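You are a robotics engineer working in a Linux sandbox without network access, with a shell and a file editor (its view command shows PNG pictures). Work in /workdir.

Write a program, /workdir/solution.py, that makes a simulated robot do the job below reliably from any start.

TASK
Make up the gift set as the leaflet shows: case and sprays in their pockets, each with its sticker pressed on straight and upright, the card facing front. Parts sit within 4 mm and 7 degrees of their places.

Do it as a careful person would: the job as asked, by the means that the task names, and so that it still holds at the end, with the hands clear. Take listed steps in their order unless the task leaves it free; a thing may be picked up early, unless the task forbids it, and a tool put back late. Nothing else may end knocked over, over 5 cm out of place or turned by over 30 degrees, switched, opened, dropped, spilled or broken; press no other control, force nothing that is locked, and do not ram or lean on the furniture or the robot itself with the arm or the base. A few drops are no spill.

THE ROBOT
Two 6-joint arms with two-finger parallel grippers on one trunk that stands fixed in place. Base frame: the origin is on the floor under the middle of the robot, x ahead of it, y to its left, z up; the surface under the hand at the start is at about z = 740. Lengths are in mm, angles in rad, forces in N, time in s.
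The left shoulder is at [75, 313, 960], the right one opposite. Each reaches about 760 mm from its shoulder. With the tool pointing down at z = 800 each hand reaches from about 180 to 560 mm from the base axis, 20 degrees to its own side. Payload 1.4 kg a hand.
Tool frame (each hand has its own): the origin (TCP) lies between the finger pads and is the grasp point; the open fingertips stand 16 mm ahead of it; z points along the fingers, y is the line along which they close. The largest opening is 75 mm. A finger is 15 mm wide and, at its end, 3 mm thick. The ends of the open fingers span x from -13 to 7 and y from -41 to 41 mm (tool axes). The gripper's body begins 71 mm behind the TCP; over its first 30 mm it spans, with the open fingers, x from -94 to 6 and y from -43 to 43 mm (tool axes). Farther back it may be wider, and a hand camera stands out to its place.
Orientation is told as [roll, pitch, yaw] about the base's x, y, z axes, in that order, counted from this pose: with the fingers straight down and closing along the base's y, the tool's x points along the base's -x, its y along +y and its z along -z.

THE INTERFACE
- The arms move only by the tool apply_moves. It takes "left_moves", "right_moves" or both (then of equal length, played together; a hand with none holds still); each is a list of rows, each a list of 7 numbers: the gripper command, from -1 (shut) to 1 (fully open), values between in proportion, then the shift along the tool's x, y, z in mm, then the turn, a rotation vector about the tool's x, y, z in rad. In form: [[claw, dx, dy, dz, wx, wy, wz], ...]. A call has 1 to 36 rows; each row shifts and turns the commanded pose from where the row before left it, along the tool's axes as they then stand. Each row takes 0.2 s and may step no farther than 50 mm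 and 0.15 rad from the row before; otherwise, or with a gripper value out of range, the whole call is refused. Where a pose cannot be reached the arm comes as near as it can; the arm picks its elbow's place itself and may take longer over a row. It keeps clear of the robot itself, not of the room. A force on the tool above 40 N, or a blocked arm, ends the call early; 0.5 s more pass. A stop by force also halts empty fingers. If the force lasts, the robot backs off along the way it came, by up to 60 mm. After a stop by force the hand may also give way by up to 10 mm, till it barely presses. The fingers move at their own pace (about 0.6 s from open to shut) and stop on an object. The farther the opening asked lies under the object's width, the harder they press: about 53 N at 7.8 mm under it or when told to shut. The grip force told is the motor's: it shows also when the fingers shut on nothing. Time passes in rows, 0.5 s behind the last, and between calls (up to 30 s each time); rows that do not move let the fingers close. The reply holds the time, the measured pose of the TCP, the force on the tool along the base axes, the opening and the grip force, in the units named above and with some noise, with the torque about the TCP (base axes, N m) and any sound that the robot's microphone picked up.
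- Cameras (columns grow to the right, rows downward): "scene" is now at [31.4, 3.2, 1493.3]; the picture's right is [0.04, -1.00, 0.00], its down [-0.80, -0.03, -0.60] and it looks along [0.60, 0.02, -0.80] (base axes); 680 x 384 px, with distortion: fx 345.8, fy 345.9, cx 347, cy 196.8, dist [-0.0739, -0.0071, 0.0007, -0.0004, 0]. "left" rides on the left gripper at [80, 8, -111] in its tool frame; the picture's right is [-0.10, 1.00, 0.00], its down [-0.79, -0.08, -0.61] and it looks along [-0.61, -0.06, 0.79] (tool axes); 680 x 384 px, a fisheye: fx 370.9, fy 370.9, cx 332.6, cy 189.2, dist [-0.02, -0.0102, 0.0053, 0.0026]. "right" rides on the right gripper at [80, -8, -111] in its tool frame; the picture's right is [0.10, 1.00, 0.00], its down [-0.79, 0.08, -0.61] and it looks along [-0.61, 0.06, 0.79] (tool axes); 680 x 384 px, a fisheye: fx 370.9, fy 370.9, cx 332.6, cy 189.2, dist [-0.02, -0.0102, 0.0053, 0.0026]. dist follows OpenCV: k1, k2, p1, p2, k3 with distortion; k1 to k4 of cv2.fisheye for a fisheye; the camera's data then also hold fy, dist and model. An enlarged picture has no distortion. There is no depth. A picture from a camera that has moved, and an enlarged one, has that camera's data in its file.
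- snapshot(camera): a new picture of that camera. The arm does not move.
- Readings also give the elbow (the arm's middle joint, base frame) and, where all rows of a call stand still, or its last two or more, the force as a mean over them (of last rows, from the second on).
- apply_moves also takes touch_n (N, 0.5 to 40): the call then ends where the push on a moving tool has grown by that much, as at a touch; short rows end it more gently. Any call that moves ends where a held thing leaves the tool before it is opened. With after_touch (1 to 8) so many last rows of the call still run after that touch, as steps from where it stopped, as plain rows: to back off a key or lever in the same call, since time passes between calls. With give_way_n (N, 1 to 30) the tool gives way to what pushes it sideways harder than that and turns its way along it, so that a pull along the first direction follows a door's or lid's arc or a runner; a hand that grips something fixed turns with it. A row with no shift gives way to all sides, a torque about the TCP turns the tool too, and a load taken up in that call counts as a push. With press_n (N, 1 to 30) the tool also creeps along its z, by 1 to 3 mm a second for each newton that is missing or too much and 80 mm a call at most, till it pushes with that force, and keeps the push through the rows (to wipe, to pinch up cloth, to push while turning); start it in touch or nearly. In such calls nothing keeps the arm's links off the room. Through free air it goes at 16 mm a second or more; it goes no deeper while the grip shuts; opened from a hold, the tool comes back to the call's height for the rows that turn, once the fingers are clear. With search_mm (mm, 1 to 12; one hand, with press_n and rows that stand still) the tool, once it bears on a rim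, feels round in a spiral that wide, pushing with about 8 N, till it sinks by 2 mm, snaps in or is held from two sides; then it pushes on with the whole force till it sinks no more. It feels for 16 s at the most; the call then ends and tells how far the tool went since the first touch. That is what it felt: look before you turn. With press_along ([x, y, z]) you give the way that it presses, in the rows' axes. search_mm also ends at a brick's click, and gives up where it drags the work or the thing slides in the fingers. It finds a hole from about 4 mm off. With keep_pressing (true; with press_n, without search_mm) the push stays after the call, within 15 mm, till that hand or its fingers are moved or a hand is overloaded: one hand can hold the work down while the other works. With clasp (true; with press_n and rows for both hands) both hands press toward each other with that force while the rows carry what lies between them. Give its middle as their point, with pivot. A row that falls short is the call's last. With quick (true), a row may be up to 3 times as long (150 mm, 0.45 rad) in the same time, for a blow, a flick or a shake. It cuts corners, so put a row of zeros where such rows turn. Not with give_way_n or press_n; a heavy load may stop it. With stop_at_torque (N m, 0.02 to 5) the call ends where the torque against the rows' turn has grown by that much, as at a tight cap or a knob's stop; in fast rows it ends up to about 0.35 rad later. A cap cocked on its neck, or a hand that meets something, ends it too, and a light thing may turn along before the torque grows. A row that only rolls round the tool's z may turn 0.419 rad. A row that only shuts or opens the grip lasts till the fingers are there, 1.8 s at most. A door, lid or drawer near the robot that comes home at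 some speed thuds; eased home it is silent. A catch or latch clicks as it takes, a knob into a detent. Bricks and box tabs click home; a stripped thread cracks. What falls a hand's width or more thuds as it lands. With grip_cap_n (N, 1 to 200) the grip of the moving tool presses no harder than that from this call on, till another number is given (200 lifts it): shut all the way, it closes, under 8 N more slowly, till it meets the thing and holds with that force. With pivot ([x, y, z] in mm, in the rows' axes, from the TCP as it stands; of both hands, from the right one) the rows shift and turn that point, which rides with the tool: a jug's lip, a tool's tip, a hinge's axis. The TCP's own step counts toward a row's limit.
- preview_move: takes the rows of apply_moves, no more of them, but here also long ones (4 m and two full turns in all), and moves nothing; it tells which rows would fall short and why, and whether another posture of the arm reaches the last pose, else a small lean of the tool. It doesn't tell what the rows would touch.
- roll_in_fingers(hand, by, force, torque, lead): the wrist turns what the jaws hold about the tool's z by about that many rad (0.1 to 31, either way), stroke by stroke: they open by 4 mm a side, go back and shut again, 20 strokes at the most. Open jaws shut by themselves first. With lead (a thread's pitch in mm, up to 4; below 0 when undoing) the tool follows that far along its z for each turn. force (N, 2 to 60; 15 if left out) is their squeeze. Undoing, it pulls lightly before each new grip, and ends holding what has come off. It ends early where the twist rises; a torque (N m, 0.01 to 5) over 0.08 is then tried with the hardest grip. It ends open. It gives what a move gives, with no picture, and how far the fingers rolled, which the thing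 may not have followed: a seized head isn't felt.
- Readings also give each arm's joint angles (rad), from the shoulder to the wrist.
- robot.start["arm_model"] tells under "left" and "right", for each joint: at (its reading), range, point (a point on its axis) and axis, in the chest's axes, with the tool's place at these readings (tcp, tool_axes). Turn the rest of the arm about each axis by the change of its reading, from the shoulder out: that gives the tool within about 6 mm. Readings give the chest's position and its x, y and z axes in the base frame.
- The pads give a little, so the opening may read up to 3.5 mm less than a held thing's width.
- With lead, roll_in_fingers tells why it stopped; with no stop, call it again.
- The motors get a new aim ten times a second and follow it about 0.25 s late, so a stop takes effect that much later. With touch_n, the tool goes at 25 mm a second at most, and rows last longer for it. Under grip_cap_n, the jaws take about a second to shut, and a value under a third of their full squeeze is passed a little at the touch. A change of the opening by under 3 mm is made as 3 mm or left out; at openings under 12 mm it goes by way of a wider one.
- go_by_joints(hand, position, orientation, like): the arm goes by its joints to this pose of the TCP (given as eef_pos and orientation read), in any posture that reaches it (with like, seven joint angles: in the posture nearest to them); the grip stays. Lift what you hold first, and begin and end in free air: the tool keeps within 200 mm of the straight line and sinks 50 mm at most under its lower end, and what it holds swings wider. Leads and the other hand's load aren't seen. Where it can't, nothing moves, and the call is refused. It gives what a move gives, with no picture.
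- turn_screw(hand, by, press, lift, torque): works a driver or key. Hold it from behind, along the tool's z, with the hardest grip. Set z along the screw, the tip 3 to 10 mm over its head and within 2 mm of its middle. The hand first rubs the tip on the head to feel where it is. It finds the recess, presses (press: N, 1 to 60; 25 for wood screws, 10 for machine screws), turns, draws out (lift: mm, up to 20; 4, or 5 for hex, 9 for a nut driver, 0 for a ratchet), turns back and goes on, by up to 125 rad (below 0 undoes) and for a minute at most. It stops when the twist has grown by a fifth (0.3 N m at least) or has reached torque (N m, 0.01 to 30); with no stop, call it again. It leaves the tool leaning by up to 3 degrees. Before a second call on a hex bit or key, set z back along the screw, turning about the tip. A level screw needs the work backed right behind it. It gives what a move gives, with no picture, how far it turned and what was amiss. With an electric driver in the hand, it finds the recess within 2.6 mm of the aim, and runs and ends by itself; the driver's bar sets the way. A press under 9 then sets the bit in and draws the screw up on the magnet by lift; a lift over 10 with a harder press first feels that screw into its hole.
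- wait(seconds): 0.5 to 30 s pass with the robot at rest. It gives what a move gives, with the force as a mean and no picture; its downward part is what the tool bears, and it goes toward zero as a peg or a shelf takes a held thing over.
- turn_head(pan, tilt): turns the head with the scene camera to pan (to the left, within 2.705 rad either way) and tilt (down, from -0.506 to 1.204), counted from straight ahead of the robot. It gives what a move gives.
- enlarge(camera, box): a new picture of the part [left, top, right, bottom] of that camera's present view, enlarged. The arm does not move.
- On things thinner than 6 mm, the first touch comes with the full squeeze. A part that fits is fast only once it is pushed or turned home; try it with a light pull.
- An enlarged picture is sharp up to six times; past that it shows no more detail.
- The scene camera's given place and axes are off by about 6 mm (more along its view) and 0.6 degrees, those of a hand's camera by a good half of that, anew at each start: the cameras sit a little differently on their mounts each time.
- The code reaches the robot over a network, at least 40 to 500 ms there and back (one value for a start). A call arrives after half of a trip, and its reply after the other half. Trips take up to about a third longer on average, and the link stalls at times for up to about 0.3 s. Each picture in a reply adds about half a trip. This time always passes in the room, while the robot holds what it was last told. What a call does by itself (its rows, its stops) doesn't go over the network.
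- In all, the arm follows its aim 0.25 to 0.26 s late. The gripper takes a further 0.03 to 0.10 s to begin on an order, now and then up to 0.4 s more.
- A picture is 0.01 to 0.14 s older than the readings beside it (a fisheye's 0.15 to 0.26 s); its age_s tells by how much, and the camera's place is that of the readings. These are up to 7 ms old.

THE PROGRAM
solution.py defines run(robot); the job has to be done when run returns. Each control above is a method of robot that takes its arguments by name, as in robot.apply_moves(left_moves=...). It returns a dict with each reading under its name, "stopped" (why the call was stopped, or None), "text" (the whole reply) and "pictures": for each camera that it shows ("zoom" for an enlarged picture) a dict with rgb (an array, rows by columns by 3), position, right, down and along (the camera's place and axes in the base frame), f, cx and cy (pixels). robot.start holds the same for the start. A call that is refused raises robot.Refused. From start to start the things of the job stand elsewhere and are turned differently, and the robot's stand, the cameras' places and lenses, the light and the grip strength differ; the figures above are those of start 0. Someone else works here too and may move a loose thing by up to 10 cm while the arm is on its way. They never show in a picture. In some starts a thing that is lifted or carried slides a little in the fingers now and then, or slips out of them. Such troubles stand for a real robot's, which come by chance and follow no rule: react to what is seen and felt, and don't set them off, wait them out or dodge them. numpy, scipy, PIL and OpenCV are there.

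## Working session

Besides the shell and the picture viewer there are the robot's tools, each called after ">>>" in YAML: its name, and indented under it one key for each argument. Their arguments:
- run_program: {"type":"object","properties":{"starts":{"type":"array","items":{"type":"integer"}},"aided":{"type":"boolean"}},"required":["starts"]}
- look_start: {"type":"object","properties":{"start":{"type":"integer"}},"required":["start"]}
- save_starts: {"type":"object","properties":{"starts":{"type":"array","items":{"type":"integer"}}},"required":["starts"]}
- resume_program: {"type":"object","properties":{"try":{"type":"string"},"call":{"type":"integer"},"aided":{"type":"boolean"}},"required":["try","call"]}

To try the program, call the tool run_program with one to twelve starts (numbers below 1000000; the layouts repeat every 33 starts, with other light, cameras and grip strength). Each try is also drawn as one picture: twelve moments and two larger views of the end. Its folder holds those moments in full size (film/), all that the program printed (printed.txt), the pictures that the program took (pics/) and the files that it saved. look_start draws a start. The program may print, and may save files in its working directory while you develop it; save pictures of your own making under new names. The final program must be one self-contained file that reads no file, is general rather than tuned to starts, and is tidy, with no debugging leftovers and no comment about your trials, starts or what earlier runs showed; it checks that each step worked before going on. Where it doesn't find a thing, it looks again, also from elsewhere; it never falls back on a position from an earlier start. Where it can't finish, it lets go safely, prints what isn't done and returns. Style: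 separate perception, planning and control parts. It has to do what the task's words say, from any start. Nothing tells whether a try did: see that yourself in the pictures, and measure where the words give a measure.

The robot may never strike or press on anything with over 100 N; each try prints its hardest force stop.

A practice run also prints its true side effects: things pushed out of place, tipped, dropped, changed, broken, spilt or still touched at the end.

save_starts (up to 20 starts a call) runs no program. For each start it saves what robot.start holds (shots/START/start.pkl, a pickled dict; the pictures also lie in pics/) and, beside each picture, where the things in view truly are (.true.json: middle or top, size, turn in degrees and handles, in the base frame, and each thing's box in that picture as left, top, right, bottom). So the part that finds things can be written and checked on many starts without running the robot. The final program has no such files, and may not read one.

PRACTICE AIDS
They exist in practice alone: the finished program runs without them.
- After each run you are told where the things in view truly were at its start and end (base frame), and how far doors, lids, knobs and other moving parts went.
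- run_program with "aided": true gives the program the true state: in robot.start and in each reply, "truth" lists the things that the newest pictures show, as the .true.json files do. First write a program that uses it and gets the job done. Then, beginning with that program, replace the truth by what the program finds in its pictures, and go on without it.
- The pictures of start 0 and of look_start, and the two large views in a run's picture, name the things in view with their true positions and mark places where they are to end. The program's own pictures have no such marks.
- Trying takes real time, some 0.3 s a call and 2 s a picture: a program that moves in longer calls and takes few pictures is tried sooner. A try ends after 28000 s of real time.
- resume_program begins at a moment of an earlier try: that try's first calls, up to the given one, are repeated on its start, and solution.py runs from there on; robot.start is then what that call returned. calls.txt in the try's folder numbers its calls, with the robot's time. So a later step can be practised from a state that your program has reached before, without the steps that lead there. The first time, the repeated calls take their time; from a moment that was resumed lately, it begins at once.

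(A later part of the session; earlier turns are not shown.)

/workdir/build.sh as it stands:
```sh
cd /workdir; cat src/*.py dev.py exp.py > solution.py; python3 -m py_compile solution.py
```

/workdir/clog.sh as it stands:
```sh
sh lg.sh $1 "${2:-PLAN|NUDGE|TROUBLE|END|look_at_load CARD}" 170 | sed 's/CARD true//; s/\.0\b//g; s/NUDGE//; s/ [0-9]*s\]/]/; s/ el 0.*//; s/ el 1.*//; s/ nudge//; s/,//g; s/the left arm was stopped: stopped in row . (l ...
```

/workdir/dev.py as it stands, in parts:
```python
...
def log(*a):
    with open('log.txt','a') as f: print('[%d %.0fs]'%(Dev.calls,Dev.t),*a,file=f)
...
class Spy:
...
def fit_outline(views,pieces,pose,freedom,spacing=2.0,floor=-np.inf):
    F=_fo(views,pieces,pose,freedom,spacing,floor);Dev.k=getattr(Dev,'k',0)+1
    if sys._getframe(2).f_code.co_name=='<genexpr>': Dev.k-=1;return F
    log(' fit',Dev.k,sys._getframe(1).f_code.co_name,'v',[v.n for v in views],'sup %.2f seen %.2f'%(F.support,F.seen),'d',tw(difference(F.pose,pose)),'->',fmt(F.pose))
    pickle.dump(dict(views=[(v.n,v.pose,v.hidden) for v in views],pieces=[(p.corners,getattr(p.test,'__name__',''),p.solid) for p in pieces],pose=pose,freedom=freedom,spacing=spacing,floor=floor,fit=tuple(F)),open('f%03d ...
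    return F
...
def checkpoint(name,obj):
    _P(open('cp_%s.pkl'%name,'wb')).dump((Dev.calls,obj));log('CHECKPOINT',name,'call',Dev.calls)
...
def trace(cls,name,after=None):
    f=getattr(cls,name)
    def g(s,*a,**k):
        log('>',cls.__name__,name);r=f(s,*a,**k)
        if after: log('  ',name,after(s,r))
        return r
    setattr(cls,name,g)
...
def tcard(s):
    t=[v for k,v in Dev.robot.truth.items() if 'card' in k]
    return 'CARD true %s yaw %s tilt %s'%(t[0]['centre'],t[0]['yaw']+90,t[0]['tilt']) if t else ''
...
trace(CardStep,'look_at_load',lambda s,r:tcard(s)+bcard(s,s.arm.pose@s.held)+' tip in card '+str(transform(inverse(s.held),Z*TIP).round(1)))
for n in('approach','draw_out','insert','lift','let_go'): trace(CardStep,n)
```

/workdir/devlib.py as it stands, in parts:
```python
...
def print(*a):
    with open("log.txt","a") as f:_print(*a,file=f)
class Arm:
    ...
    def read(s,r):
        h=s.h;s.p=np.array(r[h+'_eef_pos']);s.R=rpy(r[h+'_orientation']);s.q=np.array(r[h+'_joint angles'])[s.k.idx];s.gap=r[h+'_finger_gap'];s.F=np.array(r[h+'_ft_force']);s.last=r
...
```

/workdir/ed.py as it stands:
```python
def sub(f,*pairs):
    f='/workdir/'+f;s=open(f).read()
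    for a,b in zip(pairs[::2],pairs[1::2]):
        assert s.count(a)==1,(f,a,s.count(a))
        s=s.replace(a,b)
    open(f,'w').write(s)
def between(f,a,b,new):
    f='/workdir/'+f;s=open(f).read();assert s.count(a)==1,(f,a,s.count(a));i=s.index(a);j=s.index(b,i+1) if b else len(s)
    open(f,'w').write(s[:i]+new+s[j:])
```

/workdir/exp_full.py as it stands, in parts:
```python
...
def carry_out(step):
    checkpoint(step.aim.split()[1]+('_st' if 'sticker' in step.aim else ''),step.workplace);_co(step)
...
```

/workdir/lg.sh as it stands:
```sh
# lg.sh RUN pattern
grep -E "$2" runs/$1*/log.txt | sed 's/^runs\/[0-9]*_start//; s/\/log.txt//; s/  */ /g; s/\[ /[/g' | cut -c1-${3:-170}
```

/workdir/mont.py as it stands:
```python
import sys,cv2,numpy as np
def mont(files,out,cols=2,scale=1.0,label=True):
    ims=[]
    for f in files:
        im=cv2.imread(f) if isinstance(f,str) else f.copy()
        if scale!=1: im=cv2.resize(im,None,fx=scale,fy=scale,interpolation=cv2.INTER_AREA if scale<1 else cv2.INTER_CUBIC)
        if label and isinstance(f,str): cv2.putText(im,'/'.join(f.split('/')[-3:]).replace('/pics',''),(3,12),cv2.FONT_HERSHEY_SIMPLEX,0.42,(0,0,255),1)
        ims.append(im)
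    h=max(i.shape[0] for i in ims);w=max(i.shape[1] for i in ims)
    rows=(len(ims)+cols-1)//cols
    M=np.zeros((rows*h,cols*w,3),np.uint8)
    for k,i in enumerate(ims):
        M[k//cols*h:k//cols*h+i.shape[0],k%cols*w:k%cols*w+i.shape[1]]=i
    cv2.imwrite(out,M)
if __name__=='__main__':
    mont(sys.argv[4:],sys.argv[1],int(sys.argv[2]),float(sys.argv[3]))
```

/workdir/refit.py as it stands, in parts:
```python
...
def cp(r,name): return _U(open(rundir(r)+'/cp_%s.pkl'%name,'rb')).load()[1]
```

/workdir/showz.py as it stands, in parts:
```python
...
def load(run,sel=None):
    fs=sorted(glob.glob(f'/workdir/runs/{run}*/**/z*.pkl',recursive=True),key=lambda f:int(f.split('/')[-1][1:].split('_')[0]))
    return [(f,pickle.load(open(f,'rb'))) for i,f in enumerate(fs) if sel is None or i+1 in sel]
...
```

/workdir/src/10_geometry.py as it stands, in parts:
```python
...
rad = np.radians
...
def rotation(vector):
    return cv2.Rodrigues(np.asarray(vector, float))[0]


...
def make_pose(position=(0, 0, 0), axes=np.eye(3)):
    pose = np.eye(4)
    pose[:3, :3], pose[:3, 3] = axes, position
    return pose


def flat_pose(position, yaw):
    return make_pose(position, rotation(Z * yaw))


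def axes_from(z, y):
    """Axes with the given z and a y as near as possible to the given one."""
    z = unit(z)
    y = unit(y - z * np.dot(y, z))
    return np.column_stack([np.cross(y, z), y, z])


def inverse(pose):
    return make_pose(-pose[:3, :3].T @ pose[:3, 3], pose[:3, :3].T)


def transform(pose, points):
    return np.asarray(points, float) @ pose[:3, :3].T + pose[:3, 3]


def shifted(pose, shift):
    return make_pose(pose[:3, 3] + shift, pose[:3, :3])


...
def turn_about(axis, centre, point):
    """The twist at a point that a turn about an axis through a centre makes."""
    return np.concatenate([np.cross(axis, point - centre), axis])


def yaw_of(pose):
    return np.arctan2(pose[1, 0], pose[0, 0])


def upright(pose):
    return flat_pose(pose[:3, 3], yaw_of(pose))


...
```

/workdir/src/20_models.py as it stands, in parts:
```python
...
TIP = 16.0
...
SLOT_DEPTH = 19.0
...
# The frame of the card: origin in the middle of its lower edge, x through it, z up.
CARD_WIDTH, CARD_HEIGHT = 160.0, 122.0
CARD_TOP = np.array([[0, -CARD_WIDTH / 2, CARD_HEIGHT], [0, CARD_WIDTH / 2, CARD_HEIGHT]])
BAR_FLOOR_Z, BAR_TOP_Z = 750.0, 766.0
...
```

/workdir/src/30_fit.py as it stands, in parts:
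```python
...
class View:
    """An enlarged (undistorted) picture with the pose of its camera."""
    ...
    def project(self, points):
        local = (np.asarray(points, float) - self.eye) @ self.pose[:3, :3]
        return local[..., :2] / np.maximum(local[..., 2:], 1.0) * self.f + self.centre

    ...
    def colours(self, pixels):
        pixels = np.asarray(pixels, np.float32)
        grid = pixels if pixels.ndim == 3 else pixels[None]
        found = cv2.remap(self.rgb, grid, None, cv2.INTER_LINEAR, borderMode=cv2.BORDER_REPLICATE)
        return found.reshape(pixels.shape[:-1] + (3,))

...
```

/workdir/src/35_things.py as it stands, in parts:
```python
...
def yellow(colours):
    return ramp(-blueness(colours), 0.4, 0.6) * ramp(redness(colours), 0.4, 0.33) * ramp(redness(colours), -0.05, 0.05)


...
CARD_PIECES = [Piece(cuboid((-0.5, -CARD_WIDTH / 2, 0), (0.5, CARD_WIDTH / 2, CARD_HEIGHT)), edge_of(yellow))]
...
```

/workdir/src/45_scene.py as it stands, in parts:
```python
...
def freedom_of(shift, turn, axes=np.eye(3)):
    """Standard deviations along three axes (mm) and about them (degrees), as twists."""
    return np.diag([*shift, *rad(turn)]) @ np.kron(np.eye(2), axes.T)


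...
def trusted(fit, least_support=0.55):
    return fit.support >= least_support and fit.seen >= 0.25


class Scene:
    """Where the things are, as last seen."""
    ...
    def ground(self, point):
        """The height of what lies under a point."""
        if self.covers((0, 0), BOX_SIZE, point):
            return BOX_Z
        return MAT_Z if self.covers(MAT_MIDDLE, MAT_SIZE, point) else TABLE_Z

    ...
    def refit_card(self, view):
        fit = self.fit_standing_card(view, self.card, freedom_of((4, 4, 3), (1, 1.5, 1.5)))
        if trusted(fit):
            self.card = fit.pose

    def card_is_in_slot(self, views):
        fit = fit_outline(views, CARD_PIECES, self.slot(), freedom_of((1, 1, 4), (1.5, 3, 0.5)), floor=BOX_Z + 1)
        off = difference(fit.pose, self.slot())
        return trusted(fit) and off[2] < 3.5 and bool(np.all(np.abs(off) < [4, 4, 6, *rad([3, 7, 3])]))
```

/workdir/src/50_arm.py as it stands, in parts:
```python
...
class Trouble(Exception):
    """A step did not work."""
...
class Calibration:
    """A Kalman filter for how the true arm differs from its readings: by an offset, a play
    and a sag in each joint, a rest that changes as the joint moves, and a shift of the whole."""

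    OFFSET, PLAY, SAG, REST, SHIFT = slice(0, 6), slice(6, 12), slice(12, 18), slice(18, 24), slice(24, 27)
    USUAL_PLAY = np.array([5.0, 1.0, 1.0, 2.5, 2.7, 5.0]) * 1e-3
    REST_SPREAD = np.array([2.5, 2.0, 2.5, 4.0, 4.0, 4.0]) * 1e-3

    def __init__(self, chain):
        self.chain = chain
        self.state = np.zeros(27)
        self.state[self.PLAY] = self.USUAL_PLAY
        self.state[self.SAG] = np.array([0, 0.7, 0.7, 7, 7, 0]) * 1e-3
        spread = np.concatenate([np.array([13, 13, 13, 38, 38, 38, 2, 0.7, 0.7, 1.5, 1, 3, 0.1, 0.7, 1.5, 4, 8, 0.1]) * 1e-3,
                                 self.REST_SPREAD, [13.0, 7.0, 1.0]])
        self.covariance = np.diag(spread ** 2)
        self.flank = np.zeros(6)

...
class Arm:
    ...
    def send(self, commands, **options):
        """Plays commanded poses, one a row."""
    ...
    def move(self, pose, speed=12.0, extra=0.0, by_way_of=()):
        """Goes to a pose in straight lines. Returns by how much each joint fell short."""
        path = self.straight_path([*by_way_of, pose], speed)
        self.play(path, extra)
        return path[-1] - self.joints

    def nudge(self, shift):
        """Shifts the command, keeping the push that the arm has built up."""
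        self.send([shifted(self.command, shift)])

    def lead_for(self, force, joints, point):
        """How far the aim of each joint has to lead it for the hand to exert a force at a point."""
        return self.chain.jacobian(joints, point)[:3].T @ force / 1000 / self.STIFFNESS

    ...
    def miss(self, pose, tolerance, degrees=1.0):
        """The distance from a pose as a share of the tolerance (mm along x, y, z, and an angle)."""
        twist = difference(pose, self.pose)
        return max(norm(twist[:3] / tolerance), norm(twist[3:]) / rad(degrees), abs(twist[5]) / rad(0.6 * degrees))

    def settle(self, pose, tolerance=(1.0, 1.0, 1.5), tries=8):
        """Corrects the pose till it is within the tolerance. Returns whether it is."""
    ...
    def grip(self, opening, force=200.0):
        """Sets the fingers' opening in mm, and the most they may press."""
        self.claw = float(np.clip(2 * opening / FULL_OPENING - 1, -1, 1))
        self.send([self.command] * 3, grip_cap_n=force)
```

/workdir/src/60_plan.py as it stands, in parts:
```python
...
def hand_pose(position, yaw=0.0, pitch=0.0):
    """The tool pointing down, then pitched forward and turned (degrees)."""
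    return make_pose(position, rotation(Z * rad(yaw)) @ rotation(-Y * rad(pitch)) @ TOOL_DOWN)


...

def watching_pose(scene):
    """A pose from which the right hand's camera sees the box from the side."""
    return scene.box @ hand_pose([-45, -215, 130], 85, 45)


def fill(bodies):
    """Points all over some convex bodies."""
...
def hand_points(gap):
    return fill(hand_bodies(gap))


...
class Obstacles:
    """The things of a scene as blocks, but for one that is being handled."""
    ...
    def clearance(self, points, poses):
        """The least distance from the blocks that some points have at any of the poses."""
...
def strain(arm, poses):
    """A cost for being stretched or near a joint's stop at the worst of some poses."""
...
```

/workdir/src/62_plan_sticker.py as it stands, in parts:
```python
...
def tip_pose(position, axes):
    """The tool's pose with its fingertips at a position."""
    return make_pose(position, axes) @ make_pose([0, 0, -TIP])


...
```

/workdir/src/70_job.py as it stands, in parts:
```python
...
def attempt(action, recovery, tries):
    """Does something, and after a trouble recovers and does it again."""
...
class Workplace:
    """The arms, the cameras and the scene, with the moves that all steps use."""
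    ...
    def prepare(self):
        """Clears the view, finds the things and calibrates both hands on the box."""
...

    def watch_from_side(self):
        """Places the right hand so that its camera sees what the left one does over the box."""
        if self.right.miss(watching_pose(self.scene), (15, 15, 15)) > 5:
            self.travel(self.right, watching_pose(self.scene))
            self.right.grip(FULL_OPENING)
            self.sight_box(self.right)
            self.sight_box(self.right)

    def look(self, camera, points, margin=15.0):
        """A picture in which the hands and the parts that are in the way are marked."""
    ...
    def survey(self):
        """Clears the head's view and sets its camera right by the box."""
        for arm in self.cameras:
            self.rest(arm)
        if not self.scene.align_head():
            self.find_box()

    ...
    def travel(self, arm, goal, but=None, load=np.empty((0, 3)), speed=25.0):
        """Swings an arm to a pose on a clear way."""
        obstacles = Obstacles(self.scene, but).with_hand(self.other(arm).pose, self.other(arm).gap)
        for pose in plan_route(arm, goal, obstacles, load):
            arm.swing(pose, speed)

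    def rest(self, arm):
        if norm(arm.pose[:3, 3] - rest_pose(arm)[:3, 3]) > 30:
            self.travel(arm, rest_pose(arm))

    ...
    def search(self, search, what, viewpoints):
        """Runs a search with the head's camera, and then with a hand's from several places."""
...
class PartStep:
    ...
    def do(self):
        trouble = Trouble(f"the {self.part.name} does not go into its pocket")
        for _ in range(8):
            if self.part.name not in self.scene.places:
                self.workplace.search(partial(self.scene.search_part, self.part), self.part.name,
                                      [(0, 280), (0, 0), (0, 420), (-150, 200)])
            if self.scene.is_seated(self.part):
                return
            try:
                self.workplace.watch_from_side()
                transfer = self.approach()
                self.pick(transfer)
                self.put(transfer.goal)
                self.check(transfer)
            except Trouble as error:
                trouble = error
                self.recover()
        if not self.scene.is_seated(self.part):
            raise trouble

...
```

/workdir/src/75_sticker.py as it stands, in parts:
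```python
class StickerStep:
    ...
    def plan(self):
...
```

```bash
cd /workdir && cp src/64_plan_card.py oldA_64.py && cp src/78_card.py oldA_78.py && cat > src/64_plan_card.py <<'E'


# ---------------------------------------------------------------------------
# Planning: how to get the card out of its stand and into the box
# ---------------------------------------------------------------------------

CARD_BITE = 55.0
CARD_LIFT = 24.0

CardPlan = namedtuple("CardPlan", "tilt stopover grasp")
CardPlan.__doc__ = """How far the tool has to tilt to reach the card in its stand (degrees), the pose in which
the card is stood for a change of grip, and the grasp in which it then goes into its slot."""


def card_grasp(lean=0.0, y=0.0):
    """The tool's pose in the card's frame when it pinches the card from above, leaning to the left."""
    return tip_pose([0, y, CARD_HEIGHT - CARD_BITE], axes_from(rotation(-X * rad(lean)) @ -Z, -X))


def fork_opening(tilt):
    return CARD_THICKNESS + CARD_BITE * np.sin(rad(tilt))


def fork_grasp(tilt):
    """The tool's pose in the card's frame when it is tilted and partly open, so that the near
    finger's tip touches the card's face and the far finger its upper edge."""
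    axes = rotation(-Y * rad(tilt)) @ card_grasp()[:3, :3]
    return tip_pose(Z * (CARD_HEIGHT - CARD_BITE) - axes[:, 1] * fork_opening(tilt) / 2, axes)


def leaning_card(tilt):
    """The card's pose, from where it was in its stand, when it rests on top of that and leans towards the robot."""
    return make_pose([5, 0, BAR_TOP_Z - BAR_FLOOR_Z], rotation(-Y * rad(tilt)))


def card_points():
    return fill([CARD_PIECES[0].corners])


def plan_stopover(arm, scene, grasp):
    """A free place within easy reach on which to stand the card."""
    obstacles = Obstacles(scene)
    for x in (-20, -55, 15, -150):
        for y in (270, 235, 305):
            spot = transform(scene.box, [x, y, 0])
            pose = flat_pose([*spot[:2], scene.ground(spot)], yaw_of(scene.box))
            tools = [pose @ card_grasp(), pose @ grasp]
            if (obstacles.clearance(card_points(), [shifted(pose, Z * 13)]) > 12 and obstacles.clearance(hand_points(10), tools) > 12
                    and strain(arm, [shifted(tool, Z * 40) for tool in tools]) < 0.5):
                return pose
    raise Trouble("there is no room to change the grip on the card")


def plan_card(arm, scene):
    """The least tilt that reaches the stand, and the most upright grasp that reaches the slot."""
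    raised, slot = shifted(upright(scene.card), Z * (CARD_LIFT + 6)), scene.slot()
    tilt_cost, tilt = min((tilt / 8 + strain(arm, [raised @ fork_grasp(tilt)]), tilt) for tilt in range(14, 32))
    lean_cost, lean = min((lean / 20 + strain(arm, [shifted(slot, [6, 0, 50]) @ card_grasp(lean, 45), slot @ card_grasp(lean + 3, 45)]), lean)
                          for lean in range(37, 56, 3))
    if not np.isfinite(tilt_cost + lean_cost):
        raise Trouble("the card or its slot is out of reach")
    return CardPlan(tilt, plan_stopover(arm, scene, card_grasp(lean, 45)), card_grasp(lean, 45))
E
cat > src/78_card.py <<'E'


class CardStep:
    """Takes the card out of its stand with the left hand, changes the grip, and sets it into the slot of the box."""

    def __init__(self, workplace):
        self.workplace, self.scene, self.arm = workplace, workplace.scene, workplace.left
        self.camera = workplace.cameras[self.arm]
        self.aim = "the card in its slot"
        self.plan = self.held = None

    def do(self):
        attempt(self.fetch, self.let_go, 3)
        attempt(self.change_grip, self.lift, 2)
        attempt(self.insert, self.lift, 5)
        self.let_go()
        self.scene.card = self.scene.slot()
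        self.workplace.rest(self.arm)
        if not self.is_done():
            raise Trouble("the card does not sit in its slot")

    def is_done(self):
        corners = transform(self.scene.slot(), CARD_PIECES[0].corners)
        return self.scene.card_is_in_slot(self.workplace.head.look(corners, 20))

    def give_up(self):
        if self.held is not None:
            self.stand()
        self.let_go()

    def fetch(self):
        self.workplace.survey()
        self.workplace.search(self.scene.search_card, "card", [(30, 290), (30, 200)])
        self.plan = plan_card(self.arm, self.scene)
        self.workplace.watch_from_side()
        self.approach()
        for push in (1.5, 1.8, 2.1, 2.5):
            self.draw_out(push)
            if self.scene.card_is_raised(self.workplace.head.look(transform(self.scene.card, CARD_PIECES[0].corners), 25)):
                break
        self.take_up()

    def fork_pose(self, shift=(0, 0, 0)):
        return shifted(upright(self.scene.card) @ fork_grasp(self.plan.tilt), shift)

    def approach(self):
        """Brings the open fingers over the card's upper edge."""
        self.workplace.travel(self.arm, self.fork_pose([-25, 0, CARD_BITE + 20]))
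        self.arm.grip(fork_opening(self.plan.tilt) + 24)
        self.refit()
        self.arm.move(self.fork_pose([-8, 0, CARD_BITE - 10]), 6.0)
        self.refit()

    def refit(self):
        self.scene.refit_card(self.workplace.look(self.camera, transform(self.scene.card, CARD_TOP), 30))

    def draw_out(self, push):
        """The stand is too far away to hold the fingers square to the card, and a squeeze would jam it
        in there. So they stay a little open, and a light push forward (N) wedges the card between them.
        As it comes free, it steps onto the top of its stand and stays upright between the fingers."""
        opening = fork_opening(self.plan.tilt)
        self.arm.grip(opening + 24)
        self.arm.move(self.fork_pose(), 6.0)
        if not self.arm.settle(self.fork_pose(), (2.0, 5.0, 2.5), 4) and self.arm.miss(self.fork_pose(), (4.0, 8.0, 9.0), 3.0) > 1:
            raise Trouble("the fingers do not get around the card")
        self.arm.grip(opening, 10.0)
        lead = self.arm.lead_for(X * push, self.arm.joints, transform(self.scene.card, Z * 8))
        with suppress(Trouble):
            self.arm.move(self.fork_pose(), 4.0, lead)
            self.arm.move(self.fork_pose(Z * CARD_LIFT), 10.0, lead)

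    def take_up(self):
        """Leans the card towards the robot till it lies in the fingers' plane, and pinches it."""
        tool = upright(self.scene.card) @ leaning_card(self.plan.tilt - 4) @ card_grasp()
        self.arm.move(tool, 4.0)
        self.pinch()
        self.held, self.scene.card = inverse(card_grasp()), None
        self.arm.move(shifted(tool, [-45, 0, 35]), 6.0, by_way_of=[shifted(tool, [-8, 0, 25])])
        self.look_at_load([self.workplace.head], 3.0)

    def pinch(self):
        with suppress(Trouble):
            self.arm.grip(0, 12.0)
        if self.arm.gap > 6:
            raise Trouble("the fingers do not close on the card")
        self.arm.grip(0)

    def look_at_load(self, cameras, doubt=1.0):
        """Finds how the card hangs in the fingers."""
        pose, tip = self.arm.pose @ self.held, transform(self.arm.pose, Z * TIP)
        views = [self.workplace.look(camera, transform(pose, CARD_PIECES[0].corners), 20) for camera in cameras]
        for spread in (doubt, 3 * doubt):
            freedom = [*freedom_of((1.5 + spread / 3, 2 * spread, 2 * spread), (0, 0, min(spread, 2)), pose[:3, :3]),
                       turn_about(pose[:3, 0] * rad(spread), tip, pose[:3, 3]),
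                       turn_about(pose[:3, 1] * rad(min(spread, 2)), tip, pose[:3, 3])]
            fit = fit_outline(views, CARD_PIECES, pose, freedom)
            if trusted(fit, 0.6):
                self.held = inverse(self.arm.pose) @ fit.pose
                return
        raise Trouble("the card is not seen in the fingers")

    def carry(self, tool):
        self.workplace.travel(self.arm, tool, load=transform(self.held, card_points()), speed=15.0)

    def stand(self):
        """Stands the card on its lower edge at the stopover."""
        tool = self.plan.stopover @ inverse(self.held)
        self.carry(shifted(tool, Z * 30))
        self.arm.move(tool, 5.0)

    def change_grip(self):
        """Lets the standing card loose between the fingers, and slides them to where they hold it for its slot."""
        self.stand()
        self.arm.grip(13)
        tool = self.plan.stopover @ self.plan.grasp
        self.arm.move(tool, 6.0)
        self.pinch()
        self.held = inverse(self.arm.pose) @ self.plan.stopover
        self.arm.move(shifted(tool, Z * 40), 8.0)
        self.look_at_load([self.workplace.head], 3.0)

    def tool_for(self, height):
        """The tool's pose with the card's lower edge so high above the top of the box."""
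        return shifted(self.scene.slot(), Z * (SLOT_DEPTH + height)) @ inverse(self.held)

    def insert(self):
        self.carry(self.tool_for(28))
        cameras = [self.workplace.head, self.workplace.cameras[self.workplace.right]]
        for height in (12, 5, 4):
            self.look_at_load(cameras)
            self.arm.move(self.tool_for(height), 5.0)
        self.arm.settle(self.tool_for(4), (1.0, 1.0, 2.0), 5)
        for depth in (10, SLOT_DEPTH + 3):
            self.arm.move(self.tool_for(-depth), 2.5)
            if self.arm.pose[2, 3] - self.tool_for(-min(depth, SLOT_DEPTH))[2, 3] > 6:
                raise Trouble("the card does not go into its slot")

    def lift(self):
        self.arm.move(shifted(self.arm.pose, Z * 25), 3.0)

    def let_go(self):
        self.arm.grip(34)
        self.held = None
        self.arm.move(shifted(self.arm.pose, [-5, 0, CARD_BITE + 8]), 6.0)
E
python3 - <<'E'
from ed import *
sub('src/20_models.py','CARD_WIDTH, CARD_HEIGHT = 160.0, 122.0','CARD_WIDTH, CARD_HEIGHT, CARD_THICKNESS = 160.0, 122.0, 1.5')
sub('src/45_scene.py','''    def card_is_in_slot(self, views):
        fit = fit_outline(views, CARD_PIECES''','''    def card_is_raised(self, view):
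        """Whether the yellow border along the card's lower edge shows above its stand."""
        heights = np.arange(3, 30) + BAR_TOP_Z - BAR_FLOOR_Z
        band = np.stack(np.meshgrid([0], np.arange(-55, 56, 5), heights, indexing="ij"), -1)[0]
        shown = (yellow(view.colours(view.project(transform(upright(self.card), band)))) > 0.5).sum(1)
        return bool(np.mean(shown >= 5) > 0.8)

    def card_is_in_slot(self, view):
        fit = fit_outline([view], CARD_PIECES''','return trusted(fit) and off[2] < 3.5','return trusted(fit, 0.8) and off[2] < 3.5')
sub('src/50_arm.py','USUAL_PLAY = np.array([5.0, 1.0, 1.0, 2.5, 2.7, 5.0])','USUAL_PLAY = np.array([3.6, 1.0, 1.0, 1.3, 2.3, 2.3])',
 '[13, 13, 13, 38, 38, 38, 2, 0.7, 0.7, 1.5, 1, 3, 0.1','[13, 13, 13, 38, 38, 38, 0.5, 0.4, 0.4, 0.6, 0.5, 0.8, 0.1',
 '''    def nudge(self, shift):
        """Shifts the command, keeping the push that the arm has built up."""
        self.send([shifted(self.command, shift)])

''','')
sub('src/60_plan.py','''def watching_pose(scene):
    """A pose from which the right hand's camera sees the box from the side."""
    return scene.box @ hand_pose([-45, -215, 130], 85, 45)''','''def watching_pose(scene, y):
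    """A pose from which the right hand's camera sees the box from the side, clear of a hand at work at that y."""
    return scene.box @ hand_pose([-45, min(y, 0) - 215, 130], 85, 45)''')
sub('src/70_job.py','def watch_from_side(self):','def watch_from_side(self, y=0.0):','''        if self.right.miss(watching_pose(self.scene), (15, 15, 15)) > 5:
            self.travel(self.right, watching_pose(self.scene))''','''        if self.right.miss(watching_pose(self.scene, y), (5, 5, 5)) > 5:
            self.travel(self.right, watching_pose(self.scene, y))''','''                self.workplace.watch_from_side()
                transfer''','''                self.workplace.watch_from_side(self.part.pocket)
                transfer''')
E
cat > t34.py <<'E'
import pickle,glob,numpy as np
exec(''.join(open(f).read() for f in sorted(glob.glob('src/*.py'))))
import re
for s in range(6):
    d='runs/063_start%d'%s;L=open(d+'/log.txt').read()
    m=re.findall(r'fit_standing_card v \[(\d+)\].*-> \[(.*?)\]',L)[-1];n=int(m[0]);sc=Scene(None);sc.card=make_pose([float(x) for x in m[1].split()])
    out=[]
    for k in range(n+1,n+9):
        try: p=pickle.load(open('%s/v%03d.pkl'%(d,k),'rb'))
        except: break
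        p['rgb']=cv2.imread('%s/v%03d.png'%(d,k))[...,::-1];v=View(p,p['pose'],p['gains'])
        heights = np.arange(3, 30) + BAR_TOP_Z - BAR_FLOOR_Z
        band = np.stack(np.meshgrid([0], np.arange(-55, 56, 5), heights, indexing="ij"), -1)[0]
        shown = (yellow(v.colours(v.project(transform(upright(sc.card), band)))) > 0.5).sum(1)
        out.append('%s:%d/%d'%([t['centre'][2] for q,t in p['truth'].items() if 'card' in q][0],np.percentile(shown,20),np.median(shown)))
    print(s,*out)
E
python3 t34.py
```

```text
0 811.0:0/0 811.0:0/0 811.0:0/0 811.0:0/0 811.0:0/0 827.0:15/15 827.0:15/15 849.0:7/8
1 811.0:0/0 814.0:3/4 827.0:14/15 827.0:13/14 845.0:5/6
2 811.0:0/0 811.0:0/0 811.0:0/0 811.0:0/0 811.0:0/0 827.0:15/15 827.0:15/15 827.0:15/15
3 811.0:0/0 811.0:0/0 811.0:0/0 811.0:0/0 811.0:0/0 827.0:14/15 827.0:14/15 845.0:4/4
4 811.0:0/0 818.0:7/7 827.0:16/16 827.0:13/13 849.0:2/2
5 811.0:0/0 815.0:5/5 827.0:14/15 827.0:13/14 827.0:13/14
```

```bash
cd /workdir && python3 - <<'E'
from ed import *
sub('src/45_scene.py','np.mean(shown >= 5) > 0.8','np.mean(shown >= 11) > 0.7')
sub('dev.py',"for n in('approach','draw_out','insert','lift','let_go'): trace(CardStep,n)","""for n in('approach','draw_out','take_up','change_grip','insert','lift','let_go'): trace(CardStep,n)
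_cr=Scene.card_is_raised
def _cr2(s,v): r=_cr(s,v);log('RAISED',r,tcard(s));return r
Scene.card_is_raised=_cr2
_pc=plan_card
def plan_card(a,s):
    p=_pc(a,s);log('PLAN tilt',p.tilt,'lean %.0f'%np.degrees(np.arccos(-p.grasp[2,2])),'stop',(inverse(s.box)@p.stopover)[:3,3].round());return p""")
E
cat > exp_card.py <<'E'
def run(robot):
    robot=Spy(robot);W=Workplace(robot);W.prepare();S=CardStep(W);checkpoint('card',W)
    carry_out(S);log('END',tcard(S))
E
cp exp_card.py exp.py; sh build.sh
```

```text
(no output)
```

>>> run_program:
  starts: [1,2,7,15,16,19]
  aided: true

```text
start 1: the program ran to its end; ended at 132 s after 92 calls; force stops 0; side effects: none; picture: runs/064_start1/film.png
truly, at the start (base frame, mm): yellow mask case middle [490.0, 142.0, 759.0], turned -88.0 degrees; pink pocket spray middle [480.0, 334.0, 765.0], turned 9.0 degrees; blue pocket spray middle [496.0, 219.0, 765.0], turned -86.0 degrees; navy sticker middle [556.0, -310.0, 814.0], turned -90.0 degrees; green sticker middle [543.0, -370.0, 814.0], turned -90.0 degrees; orange sticker middle [543.0, -250.0, 814.0], turned -90.0 degrees; yellow greeting card middle [628.0, 240.0, 811.0], turned -90.0 degrees; gift box middle [500.0, -45.0, 760.0], turned -90.0 degrees; sticker peel block middle [572.0, -310.0, 781.0], turned -90.0 degrees; gift set board middle [545.0, -45.0, 753.0], turned -90.0 degrees
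truly, at the end (base frame, mm): yellow mask case middle [490.0, 142.0, 759.0], turned -88.0 degrees; pink pocket spray middle [480.0, 334.0, 765.0], turned 9.0 degrees; blue pocket spray middle [496.0, 219.0, 765.0], turned -86.0 degrees; navy sticker middle [556.0, -310.0, 814.0], turned -90.0 degrees; green sticker middle [543.0, -370.0, 814.0], turned -90.0 degrees; orange sticker middle [543.0, -250.0, 814.0], turned -90.0 degrees; yellow greeting card middle [564.0, -45.0, 814.0], turned -90.0 degrees; sticker peel block middle [572.0, -310.0, 781.0], turned -90.0 degrees; gift box middle [500.0, -45.0, 760.0], turned -90.0 degrees; gift set board middle [545.0, -45.0, 753.0], turned -90.0 degrees; gift set leaflet middle [807.0, -84.0, 873.0], turned -89.0 degrees

start 2: the program ran to its end; ended at 139 s after 101 calls; force stops 0; side effects: none; picture: runs/064_start2/film.png
truly, at the start (base frame, mm): yellow mask case middle [490.0, 242.0, 759.0], turned -88.0 degrees; pink pocket spray middle [517.0, 426.0, 765.0], turned -17.0 degrees; blue pocket spray middle [496.0, 319.0, 765.0], turned -86.0 degrees; navy sticker middle [556.0, -210.0, 814.0], turned -90.0 degrees; green sticker middle [543.0, -270.0, 814.0], turned -90.0 degrees; orange sticker middle [543.0, -150.0, 814.0], turned -90.0 degrees; yellow greeting card middle [628.0, 340.0, 811.0], turned -90.0 degrees; pen pot middle [-15.0, 680.0, 799.0], turned 180.0 degrees; sticker peel block middle [572.0, -210.0, 781.0], turned -90.0 degrees
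truly, at the end (base frame, mm): yellow mask case middle [490.0, 242.0, 759.0], turned -88.0 degrees; pink pocket spray middle [517.0, 426.0, 765.0], turned -17.0 degrees; blue pocket spray middle [496.0, 319.0, 765.0], turned -86.0 degrees; navy sticker middle [556.0, -210.0, 814.0], turned -90.0 degrees; green sticker middle [543.0, -270.0, 814.0], turned -90.0 degrees; orange sticker middle [543.0, -150.0, 814.0], turned -90.0 degrees; yellow greeting card middle [564.0, 55.0, 814.0], turned -90.0 degrees; sticker peel block middle [572.0, -210.0, 781.0], turned -90.0 degrees; gift box middle [500.0, 55.0, 760.0], turned -90.0 degrees; gift set board middle [545.0, 55.0, 753.0], turned -90.0 degrees; pen pot middle [-15.0, 680.0, 799.0], turned 180.0 degrees; gift set leaflet middle [813.0, -4.0, 873.0], turned -91.0 degrees

start 7: the program ran to its end; ended at 133 s after 92 calls; force stops 0; side effects: none; picture: runs/064_start7/film.png
truly, at the start (base frame, mm): yellow mask case middle [490.0, 192.0, 759.0], turned -88.0 degrees; pink pocket spray middle [499.0, 347.0, 765.0], turned -95.0 degrees; blue pocket spray middle [496.0, 269.0, 765.0], turned -86.0 degrees; navy sticker middle [556.0, -260.0, 814.0], turned -90.0 degrees; green sticker middle [543.0, -320.0, 814.0], turned -90.0 degrees; orange sticker middle [543.0, -200.0, 814.0], turned -90.0 degrees; yellow greeting card middle [628.0, 290.0, 811.0], turned -90.0 degrees; pen pot middle [-15.0, 630.0, 799.0], turned 180.0 degrees; sticker peel block middle [572.0, -260.0, 781.0], turned -90.0 degrees
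truly, at the end (base frame, mm): yellow mask case middle [490.0, 192.0, 759.0], turned -88.0 degrees; pink pocket spray middle [499.0, 347.0, 765.0], turned -95.0 degrees; blue pocket spray middle [496.0, 269.0, 765.0], turned -86.0 degrees; navy sticker middle [556.0, -260.0, 814.0], turned -90.0 degrees; green sticker middle [543.0, -320.0, 814.0], turned -90.0 degrees; orange sticker middle [543.0, -200.0, 814.0], turned -90.0 degrees; yellow greeting card middle [564.0, 5.0, 814.0], turned -90.0 degrees; sticker peel block middle [572.0, -260.0, 781.0], turned -90.0 degrees; gift box middle [500.0, 5.0, 760.0], turned -90.0 degrees; gift set board middle [545.0, 5.0, 753.0], turned -90.0 degrees; pen pot middle [-15.0, 630.0, 799.0], turned 180.0 degrees; gift set leaflet middle [810.0, -45.0, 873.0], turned -90.0 degrees

start 15: the program ran to its end; ended at 138 s after 96 calls; force stops 0; side effects: gift card is still touched; gift card does not stay where it was left; picture: runs/064_start15/film.png
truly, at the start (base frame, mm): yellow mask case middle [490.0, 192.0, 759.0], turned -88.0 degrees; pink pocket spray middle [499.0, 347.0, 765.0], turned -95.0 degrees; blue pocket spray middle [496.0, 269.0, 765.0], turned -86.0 degrees; navy sticker middle [556.0, -260.0, 814.0], turned -90.0 degrees; green sticker middle [543.0, -320.0, 814.0], turned -90.0 degrees; orange sticker middle [543.0, -200.0, 814.0], turned -90.0 degrees; yellow greeting card middle [628.0, 290.0, 811.0], turned -90.0 degrees; pen pot middle [-15.0, 630.0, 799.0], turned 180.0 degrees; sticker peel block middle [572.0, -260.0, 781.0], turned -90.0 degrees; marker pen middle [-70.0, 760.0, 759.0], turned -172.0 degrees
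truly, at the end (base frame, mm): yellow mask case middle [490.0, 192.0, 759.0], turned -88.0 degrees; pink pocket spray middle [500.0, 347.0, 765.0], turned -95.0 degrees; blue pocket spray middle [496.0, 269.0, 765.0], turned -86.0 degrees; navy sticker middle [556.0, -260.0, 814.0], turned -90.0 degrees; green sticker middle [543.0, -320.0, 814.0], turned -90.0 degrees; orange sticker middle [543.0, -200.0, 814.0], turned -90.0 degrees; yellow greeting card middle [489.0, 14.0, 833.0], turned -90.0 degrees; gift box middle [499.0, 5.0, 760.0], turned -90.0 degrees; gift set board middle [545.0, 5.0, 753.0], turned -90.0 degrees; sticker peel block middle [572.0, -260.0, 781.0], turned -90.0 degrees; gift set leaflet middle [821.0, 3.0, 873.0], turned -93.0 degrees
Gave up on 'the card in its slot': a pose is out of reach.

start 16: the program ran to its end; ended at 171 s after 97 calls; force stops 0; side effects: none; picture: runs/064_start16/film.png
truly, at the start (base frame, mm): yellow mask case middle [490.0, 142.0, 759.0], turned -88.0 degrees; pink pocket spray middle [499.0, 297.0, 765.0], turned -95.0 degrees; blue pocket spray middle [496.0, 219.0, 765.0], turned -86.0 degrees; navy sticker middle [556.0, -310.0, 814.0], turned -90.0 degrees; green sticker middle [543.0, -370.0, 814.0], turned -90.0 degrees; orange sticker middle [543.0, -250.0, 814.0], turned -90.0 degrees; yellow greeting card middle [628.0, 240.0, 811.0], turned -90.0 degrees; pen pot middle [-15.0, 580.0, 799.0], turned 180.0 degrees; sticker peel block middle [572.0, -310.0, 781.0], turned -90.0 degrees
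truly, at the end (base frame, mm): yellow mask case middle [490.0, 142.0, 759.0], turned -88.0 degrees; pink pocket spray middle [499.0, 297.0, 765.0], turned -95.0 degrees; blue pocket spray middle [496.0, 219.0, 765.0], turned -86.0 degrees; navy sticker middle [556.0, -310.0, 814.0], turned -90.0 degrees; green sticker middle [543.0, -370.0, 814.0], turned -90.0 degrees; orange sticker middle [543.0, -250.0, 814.0], turned -90.0 degrees; yellow greeting card middle [561.0, -45.0, 814.0], turned -90.0 degrees; sticker peel block middle [572.0, -310.0, 781.0], turned -90.0 degrees; gift box middle [500.0, -45.0, 760.0], turned -90.0 degrees; gift set board middle [545.0, -45.0, 753.0], turned -90.0 degrees; pen pot middle [-15.0, 580.0, 799.0], turned 180.0 degrees; gift set leaflet middle [809.0, -15.0, 873.0], turned -90.0 degrees

start 19: the program ran to its end; ended at 136 s after 90 calls; force stops 0; side effects: none; picture: runs/064_start19/film.png
truly, at the start (base frame, mm): yellow mask case middle [490.0, 242.0, 759.0], turned -88.0 degrees; pink pocket spray middle [506.0, 426.0, 765.0], turned 33.0 degrees; blue pocket spray middle [496.0, 319.0, 765.0], turned -86.0 degrees; navy sticker middle [556.0, -210.0, 814.0], turned -90.0 degrees; green sticker middle [543.0, -270.0, 814.0], turned -90.0 degrees; orange sticker middle [543.0, -150.0, 814.0], turned -90.0 degrees; yellow greeting card middle [628.0, 340.0, 811.0], turned -90.0 degrees; pen pot middle [-15.0, 680.0, 799.0], turned 180.0 degrees; sticker peel block middle [572.0, -210.0, 781.0], turned -90.0 degrees
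truly, at the end (base frame, mm): yellow mask case middle [490.0, 242.0, 759.0], turned -88.0 degrees; pink pocket spray middle [506.0, 426.0, 765.0], turned 33.0 degrees; blue pocket spray middle [496.0, 319.0, 765.0], turned -86.0 degrees; navy sticker middle [556.0, -210.0, 814.0], turned -90.0 degrees; green sticker middle [543.0, -270.0, 814.0], turned -90.0 degrees; orange sticker middle [543.0, -150.0, 814.0], turned -90.0 degrees; yellow greeting card middle [563.0, 56.0, 814.0], turned -90.0 degrees; sticker peel block middle [572.0, -210.0, 781.0], turned -90.0 degrees; gift box middle [500.0, 55.0, 760.0], turned -90.0 degrees; gift set board middle [545.0, 55.0, 753.0], turned -90.0 degrees; pen pot middle [-15.0, 680.0, 799.0], turned 180.0 degrees; gift set leaflet middle [821.0, 35.0, 873.0], turned -92.0 degrees
```

```bash
cd /workdir && sh clog.sh 064 'PLAN|RAISED|TROUBLE|END|look_at_load CARD' | cut -c1-150
```

```text
1:[42] PLAN tilt 20 lean 46 stop [-150. 270. -32.]
1:[59] RAISED True  [639 239 827] yaw -1 tilt 3
1:[64] look_at_load  [570 240 857] yaw 0 tilt 16 bel [572.9 241.9 854.2] [0.4 -16.1 0.1] tip in card [-2.3 -0.7 64.7]
1:[73] look_at_load  [355 222 841] yaw 1 tilt 1 bel [355.7 223.9 838.7] [0.4 -1.4 0.5] tip in card [-2.4 47.2 69.9]
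1:[79] look_at_load  [562 -44 860] yaw -1 tilt 1 bel [561.4 -43.4 859.8] [0.6 0.4 -1.1] tip in card [-1.3 45.7 69.9]
1:[82] look_at_load  [563 -44 843] yaw 1 tilt 1 bel [562.6 -44.5 841.9] [0.3 0.5 0.2] tip in card [-1.3 45.5 70.1]
1:[85] look_at_load  [563 -45 838] yaw 0 tilt 0 bel [563. -44.8 837.8] [0.2 0. -0.3] tip in card [-1.4 45.5 70.4]
1:[92] END  [564 -45 814] yaw 0 tilt 1
15:[42] PLAN tilt 26 lean 55 stop [-150. 235. -32.]
15:[57] RAISED False  [634 291 812] yaw 0 tilt 5
15:[63] RAISED False  [636 290 815] yaw 0 tilt 6
15:[69] RAISED True  [642 292 827] yaw 0 tilt 6
15:[74] look_at_load  [568 291 857] yaw 0 tilt 22 bel [571. 293. 852.5] [-0.3 -22.2 -0. ] tip in card [-0.8 0. 66.9]
15:[84] look_at_load  [351 237 841] yaw 0 tilt 0 bel [351.2 238.3 838.3] [0. -0.6 0.3] tip in card [-0. 46.7 69.2]
15:[89] look_at_load  [558 9 863] yaw 0 tilt 1 bel [560.3 8.4 865.7] [0.6 -1.5 -0.3] tip in card [6.8 42.3 67.7]
15:[92] look_at_load  [556 6 845] yaw 0 tilt 1 bel [555.5 6.5 844.2] [0.4 0.8 -0.2] tip in card [13.5 40.8 68.6]
15:[95] TROUBLE the card is not seen in the fingers
15:[95] TROUBLE a pose is out of reach
15:[96] TROUBLE the arm was blocked
15:[96] END  [488 14 833] yaw 0 tilt 5
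16:[42] PLAN tilt 19 lean 43 stop [-150. 270. -32.]
16:[61] RAISED True  [634 239 827] yaw -1 tilt 1
16:[66] look_at_load  [570 236 859] yaw 0 tilt 15 bel [572.9 236.2 857.7] [-0.1 -15.2 -0.1] tip in card [-1.2 2.4 60.8]
16:[76] look_at_load  [354 225 843] yaw 0 tilt 0 bel [356.3 227.6 840.3] [-0. -0.7 -0.2] tip in card [-3. 42.9 68.4]
16:[82] look_at_load  [559 -44 860] yaw 0 tilt 1 bel [559.2 -44.5 859.6] [0.6 0.4 -1.3] tip in card [-0.7 42.2 67.8]
16:[85] look_at_load  [563 -44 842] yaw 0 tilt 1 bel [562.3 -45.1 841.8] [0.4 0.3 -0.4] tip in card [-0.7 42.3 68. ]
16:[88] look_at_load  [563 -45 837] yaw 0 tilt 0 bel [562.2 -45.1 836.8] [0.4 -0.3 -0.7] tip in card [-0.5 42.1 67.6]
16:[97] END  [561 -45 814] yaw 0 tilt 2
19:[42] PLAN tilt 21 lean 37 stop [-150. 270. -32.]
19:[57] RAISED True  [639 341 827] yaw 0 tilt 5
19:[62] look_at_load  [571 341 860] yaw 0 tilt 17 bel [572.7 344.3 855.1] [-0.2 -17.3 0.9] tip in card [-2.3 -0.2 65.9]
19:[72] look_at_load  [352 323 840] yaw 0 tilt 1 bel [352.3 324.6 835.7] [0.7 -0.9 0.3] tip in card [-2.8 46.1 72.7]
19:[77] look_at_load  [564 53 864] yaw 0 tilt 1 bel [563.6 53.4 863.7] [0.2 0.1 -0.1] tip in card [-1.9 46.5 68.7]
19:[80] look_at_load  [565 57 844] yaw 1 tilt 1 bel [564.5 57.5 843.6] [-0. 0.3 0.5] tip in card [-1.8 45.5 68.9]
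19:[83] look_at_load  [562 53 838] yaw 0 tilt 1 bel [561.9 53. 837.1] [-0. 0.2 -0.1] tip in card [-1.3 46. 70.1]
19:[90] END  [563 56 814] yaw 0 tilt 0
2:[42] PLAN tilt 23 lean 43 stop [-150. 270. -32.]
2:[59] RAISED False  [634 341 811] yaw 0 tilt 4
2:[65] RAISED True  [639 341 827] yaw 0 tilt 2
2:[70] look_at_load  [567 341 857] yaw 0 tilt 18 bel [570.6 343.5 851.9] [0.2 -18.8 -0. ] tip in card [-0.8 -2. 68.2]
2:[80] look_at_load  [351 326 821] yaw 0 tilt 12 bel [351.7 327.5 818.7] [12.6 -0.9 0.4] tip in card [-0.4 48.4 79.3]
2:[85] look_at_load  [566 56 863] yaw 0 tilt 0 bel [565.2 56.6 862. ] [0.3 -0.3 -0.6] tip in card [-0.8 46.3 78.3]
2:[88] look_at_load  [563 56 847] yaw 0 tilt 0 bel [563.2 56. 846. ] [0.3 -0.1 -0.2] tip in card [-0.8 45.8 78.3]
2:[91] look_at_load  [563 56 836] yaw 0 tilt 1 bel [563.1 55.9 835.5] [0.3 0. 0.2] tip in card [-0.5 45.8 79.5]
2:[101] END  [564 55 814] yaw 0 tilt 0
7:[42] PLAN tilt 18 lean 40 stop [-150. 270. -32.]
7:[59] RAISED True  [638 291 827] yaw 0 tilt 3
7:[64] look_at_load  [570 291 857] yaw 0 tilt 13 bel [571.1 293.2 853.5] [0.3 -14. 0.3] tip in card [-3.6 2. 65. ]
7:[73] look_at_load  [357 275 840] yaw 1 tilt 1 bel [356.8 276.1 836.4] [0.8 -0.8 0.7] tip in card [-4.9 44.5 70.6]
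7:[78] look_at_load  [560 4 865] yaw 0 tilt 1 bel [559.1 4.3 864.1] [0.5 0.1 -0.3] tip in card [-1.9 44.7 67.5]
7:[81] look_at_load  [563 6 844] yaw 1 tilt 1 bel [562.5 6.9 843.5] [0.4 0.6 0.5] tip in card [-1.9 43.7 67.7]
7:[84] look_at_load  [561 5 835] yaw 0 tilt 1 bel [560.2 5.3 835.1] [0.4 -0. -0.1] tip in card [-1.3 44.3 67.9]
7:[92] END  [564 5 814] yaw 0 tilt 1
```

```bash
cd /workdir && tail -12 runs/064_start15/moves.txt | cut -c1-160| sed 's/  */ /g'; tail -22 runs/064_start15/log.txt | cut -c1-260 | sed 's/  */ /g'; python3 - <<'E'
import pickle,numpy as np
np.set_printoptions(precision=2,suppress=True,linewidth=200)
f=open('runs/064_start15/stiff.pkl','rb');R=[]
try:
    while 1: R.append(pickle.load(f))
except EOFError: pass
for r in R[-9:]: print(r[0],r[2],r[5])
from refit import *
for s in (1,2,7,15,16,19):
    W=cp('064_start%d'%s,'card');W=W[1] if isinstance(W,tuple) else W
    c=W.left.calibration;print(s,c.state[:6]*1e3,c.state[24:],W.scene.box[:3,3])
E
```

```text
61 l draw_out to [637.2 295.2 833.8] len 3.2 err [ 1.7 -0.1 -2.5] [-0.2 -0.2 -0.1]deg F [-5.5 -0.2 -0.3] gap 25.7
62 l draw_out to [637.2 295.2 857.8] len 26.6 err [8.6 1.7 7.1] [ 0.3 -2.3 0.2]deg F [-6.8 -0.8 -2.5] gap 25.5
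65 l draw_out to [637.2 295.2 833.8] len 36.3 err [0.9 0.3 1.1] [-0. -0.4 0. ]deg F [-1.5 0.4 2.1] gap 49.5
67 l draw_out to [637.2 295.2 833.8] len 3.2 err [ 1.2 -0.4 -2.4] [-0.3 -0.3 -0.1]deg F [ 2. 0.1 -0.1] gap 26.0
68 l draw_out to [637.2 295.2 857.8] len 26.4 err [10.6 0.8 6.4] [ 0.1 -2.7 0. ]deg F [ 8.9 0.4 -1.2] gap 25.7
70 l take_up to [606.6 295.3 839.8] len 47.9 err [ 2.1 1.9 -0.8] [ 0.4 -0.7 0.1]deg F [ 6.3 -0.2 -0.7] gap 25.7
73 l take_up to [561.6 295.3 874.8] len 58.9 err [-0.2 1.3 -2.3] [0.2 0.2 0.1]deg F [ 7. -0.2 -0.4] gap 0.7
78 l stand to [349.1 243.8 822.9] len 28.3 err [-0.1 -0.6 0.6] [-0.3 0.2 0.1]deg F [ 2.7 -1.1 2.5] gap 0.7
80 l change_grip to [349.9 302. 816.2] len 58.9 err [ 1.6 0.3 -1. ] [-0. -0.2 -0.3]deg F [-1.8 -2.3 1.3] gap 12.8
83 l change_grip to [349.9 302. 856.2] len 40.7 err [ 0.3 -0.3 -0.5] [-0.1 -0.1 -0.1]deg F [ 2.9 2. -1.4] gap 0.4
90 l insert to [569.4 64. 860.8] len 21.9 err [-0.6 -0.1 0.3] [0.5 0.6 0.2]deg F [1.2 0.3 0.5] gap 0.4
93 l insert to [576.1 62.5 854.7] len 9.7 err [ -5.6 1.2 -16.8] [0.6 2.9 0.1]deg F [ 5.1 -0.7 -2.1] gap 0.4
[74 101s] look_at_load CARD true [568.0, 291.0, 857.0] yaw 0.0 tilt 22 bel [571. 293. 852.5] [ -0.3 -22.2 -0. ] tip in card [-0.8 0. 66.9]
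[74 101s] > CardStep change_grip
[83 122s] > CardStep look_at_load
[84 122s] fit 24 look_at_load v [36] sup 0.95 seen 0.85 d [ 2.6 -1.2 -2.8] [ 0. -0.8 0.3]deg -> [351.2 242. 777.3] rpy[ 0. -0.6 0.3]
[84 122s] look_at_load CARD true [351.0, 237.0, 841.0] yaw 0.0 tilt 0 bel [351.2 238.3 838.3] [ 0. -0.6 0.3] tip in card [-0. 46.7 69.2]
[84 122s] > CardStep insert
[86 130s] > CardStep look_at_load
[89 130s] fit 25 look_at_load v [37, 38] sup 0.61 seen 0.69 d [-7. 4.8 1. ] [ 0.4 -0. -0.3]deg -> [561.3 12.6 804.8] rpy[ 0.6 -1.5 -0.3]
[89 130s] look_at_load CARD true [558.0, 9.0, 863.0] yaw 0.0 tilt 1 bel [560.3 8.4 865.7] [ 0.6 -1.5 -0.3] tip in card [ 6.8 42.3 67.7]
[90 132s] > CardStep look_at_load
[92 132s] fit 26 look_at_load v [39, 40] sup 0.90 seen 0.71 d [-7.2 1.5 -0.7] [-0.1 0.2 -0.3]deg -> [554. 10.6 783.2] rpy[ 0.4 0.8 -0.2]
[92 132s] look_at_load CARD true [556.0, 6.0, 845.0] yaw 0.0 tilt 1 bel [555.5 6.5 844.2] [ 0.4 0.8 -0.2] tip in card [13.5 40.8 68.6]
[93 135s] > CardStep look_at_load
[95 135s] fit 27 look_at_load v [41, 42] sup 0.08 seen 0.74 d [ 0.8 -0.3 -0.1] [0.1 0. 0.3]deg -> [553.8 10.2 760.3] rpy[0.7 2.9 0.4]
[95 135s] fit 28 look_at_load v [41, 42] sup 0.08 seen 0.74 d [ 0.3 -0.2 -0.1] [0.2 0.2 0.5]deg -> [553.4 10.2 760.4] rpy[0.7 3.1 0.6]
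[95 135s] TROUBLE the card is not seen in the fingers
[95 135s] > CardStep lift
[95 135s] TROUBLE a pose is out of reach
[96 138s] STOPPED apply_moves stopped in row 4 (left hand): the arm was blocked; the commanded pose is now the measured one
[96 138s] TEXT ['stops so far: 1', 'stopped in row 4 (left hand): the arm was blocked; the commanded pose is now the measured one']
[96 138s] TROUBLE the left arm was stopped: stopped in row 4 (left hand): the arm was blocked; the commanded pose is now the measured one
[96 138s] END CARD true [488.0, 14.0, 833.0] yaw 0.0 tilt 5
left [0.06 0.36 2.07 0.83 1.57 1.61] g
left [-0.46  0.9   1.77  1.16  0.74  0.83] move
left [-0.46  0.9   1.77  1.16  0.74  0.83] change_grip
left [-0.46  0.9   1.77  1.16  0.74  0.84] change_grip
left [-0.46  0.78  1.78  1.26  0.74  0.84] move
left [-0.46  0.68  1.74  1.39  0.74  0.84] swing
left [0.15 1.28 0.62 1.13 0.63 1.79] swing
left [0.15 1.36 0.54 1.15 0.62 1.81] move
left [0.15 1.49 0.38 1.22 0.62 1.82] move
1 [ -0.3   1.6  -2.   -0.6 -12.6  15.5] [-1.5  9.1 -0.2] [500.1 -41.2 772. ]
2 [  7.5  -5.1  -0.7 -34.2  10.5   6. ] [-13.    3.9  -0.1] [496.9  56.3 772. ]
7 [-13.3   5.9  -5.6  35.9 -26.7 -40.5] [ 5.9 10.8 -0.6] [502.8  15.7 772. ]
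15 [  2.   -1.8 -12.6 -90.7  -3.   21.1] [-27.3   7.7  -0.4] [499.4   8.7 772. ]
16 [ 11.7   1.9  -1.7  11.   22.7 -33.3] [10.6 -6.9 -0. ] [507.5 -54.  772. ]
19 [ 1.5  2.2 -3.4  8.6  9.3 40.5] [-1.5  5.6 -0.3] [499.7  58.9 772. ]
```

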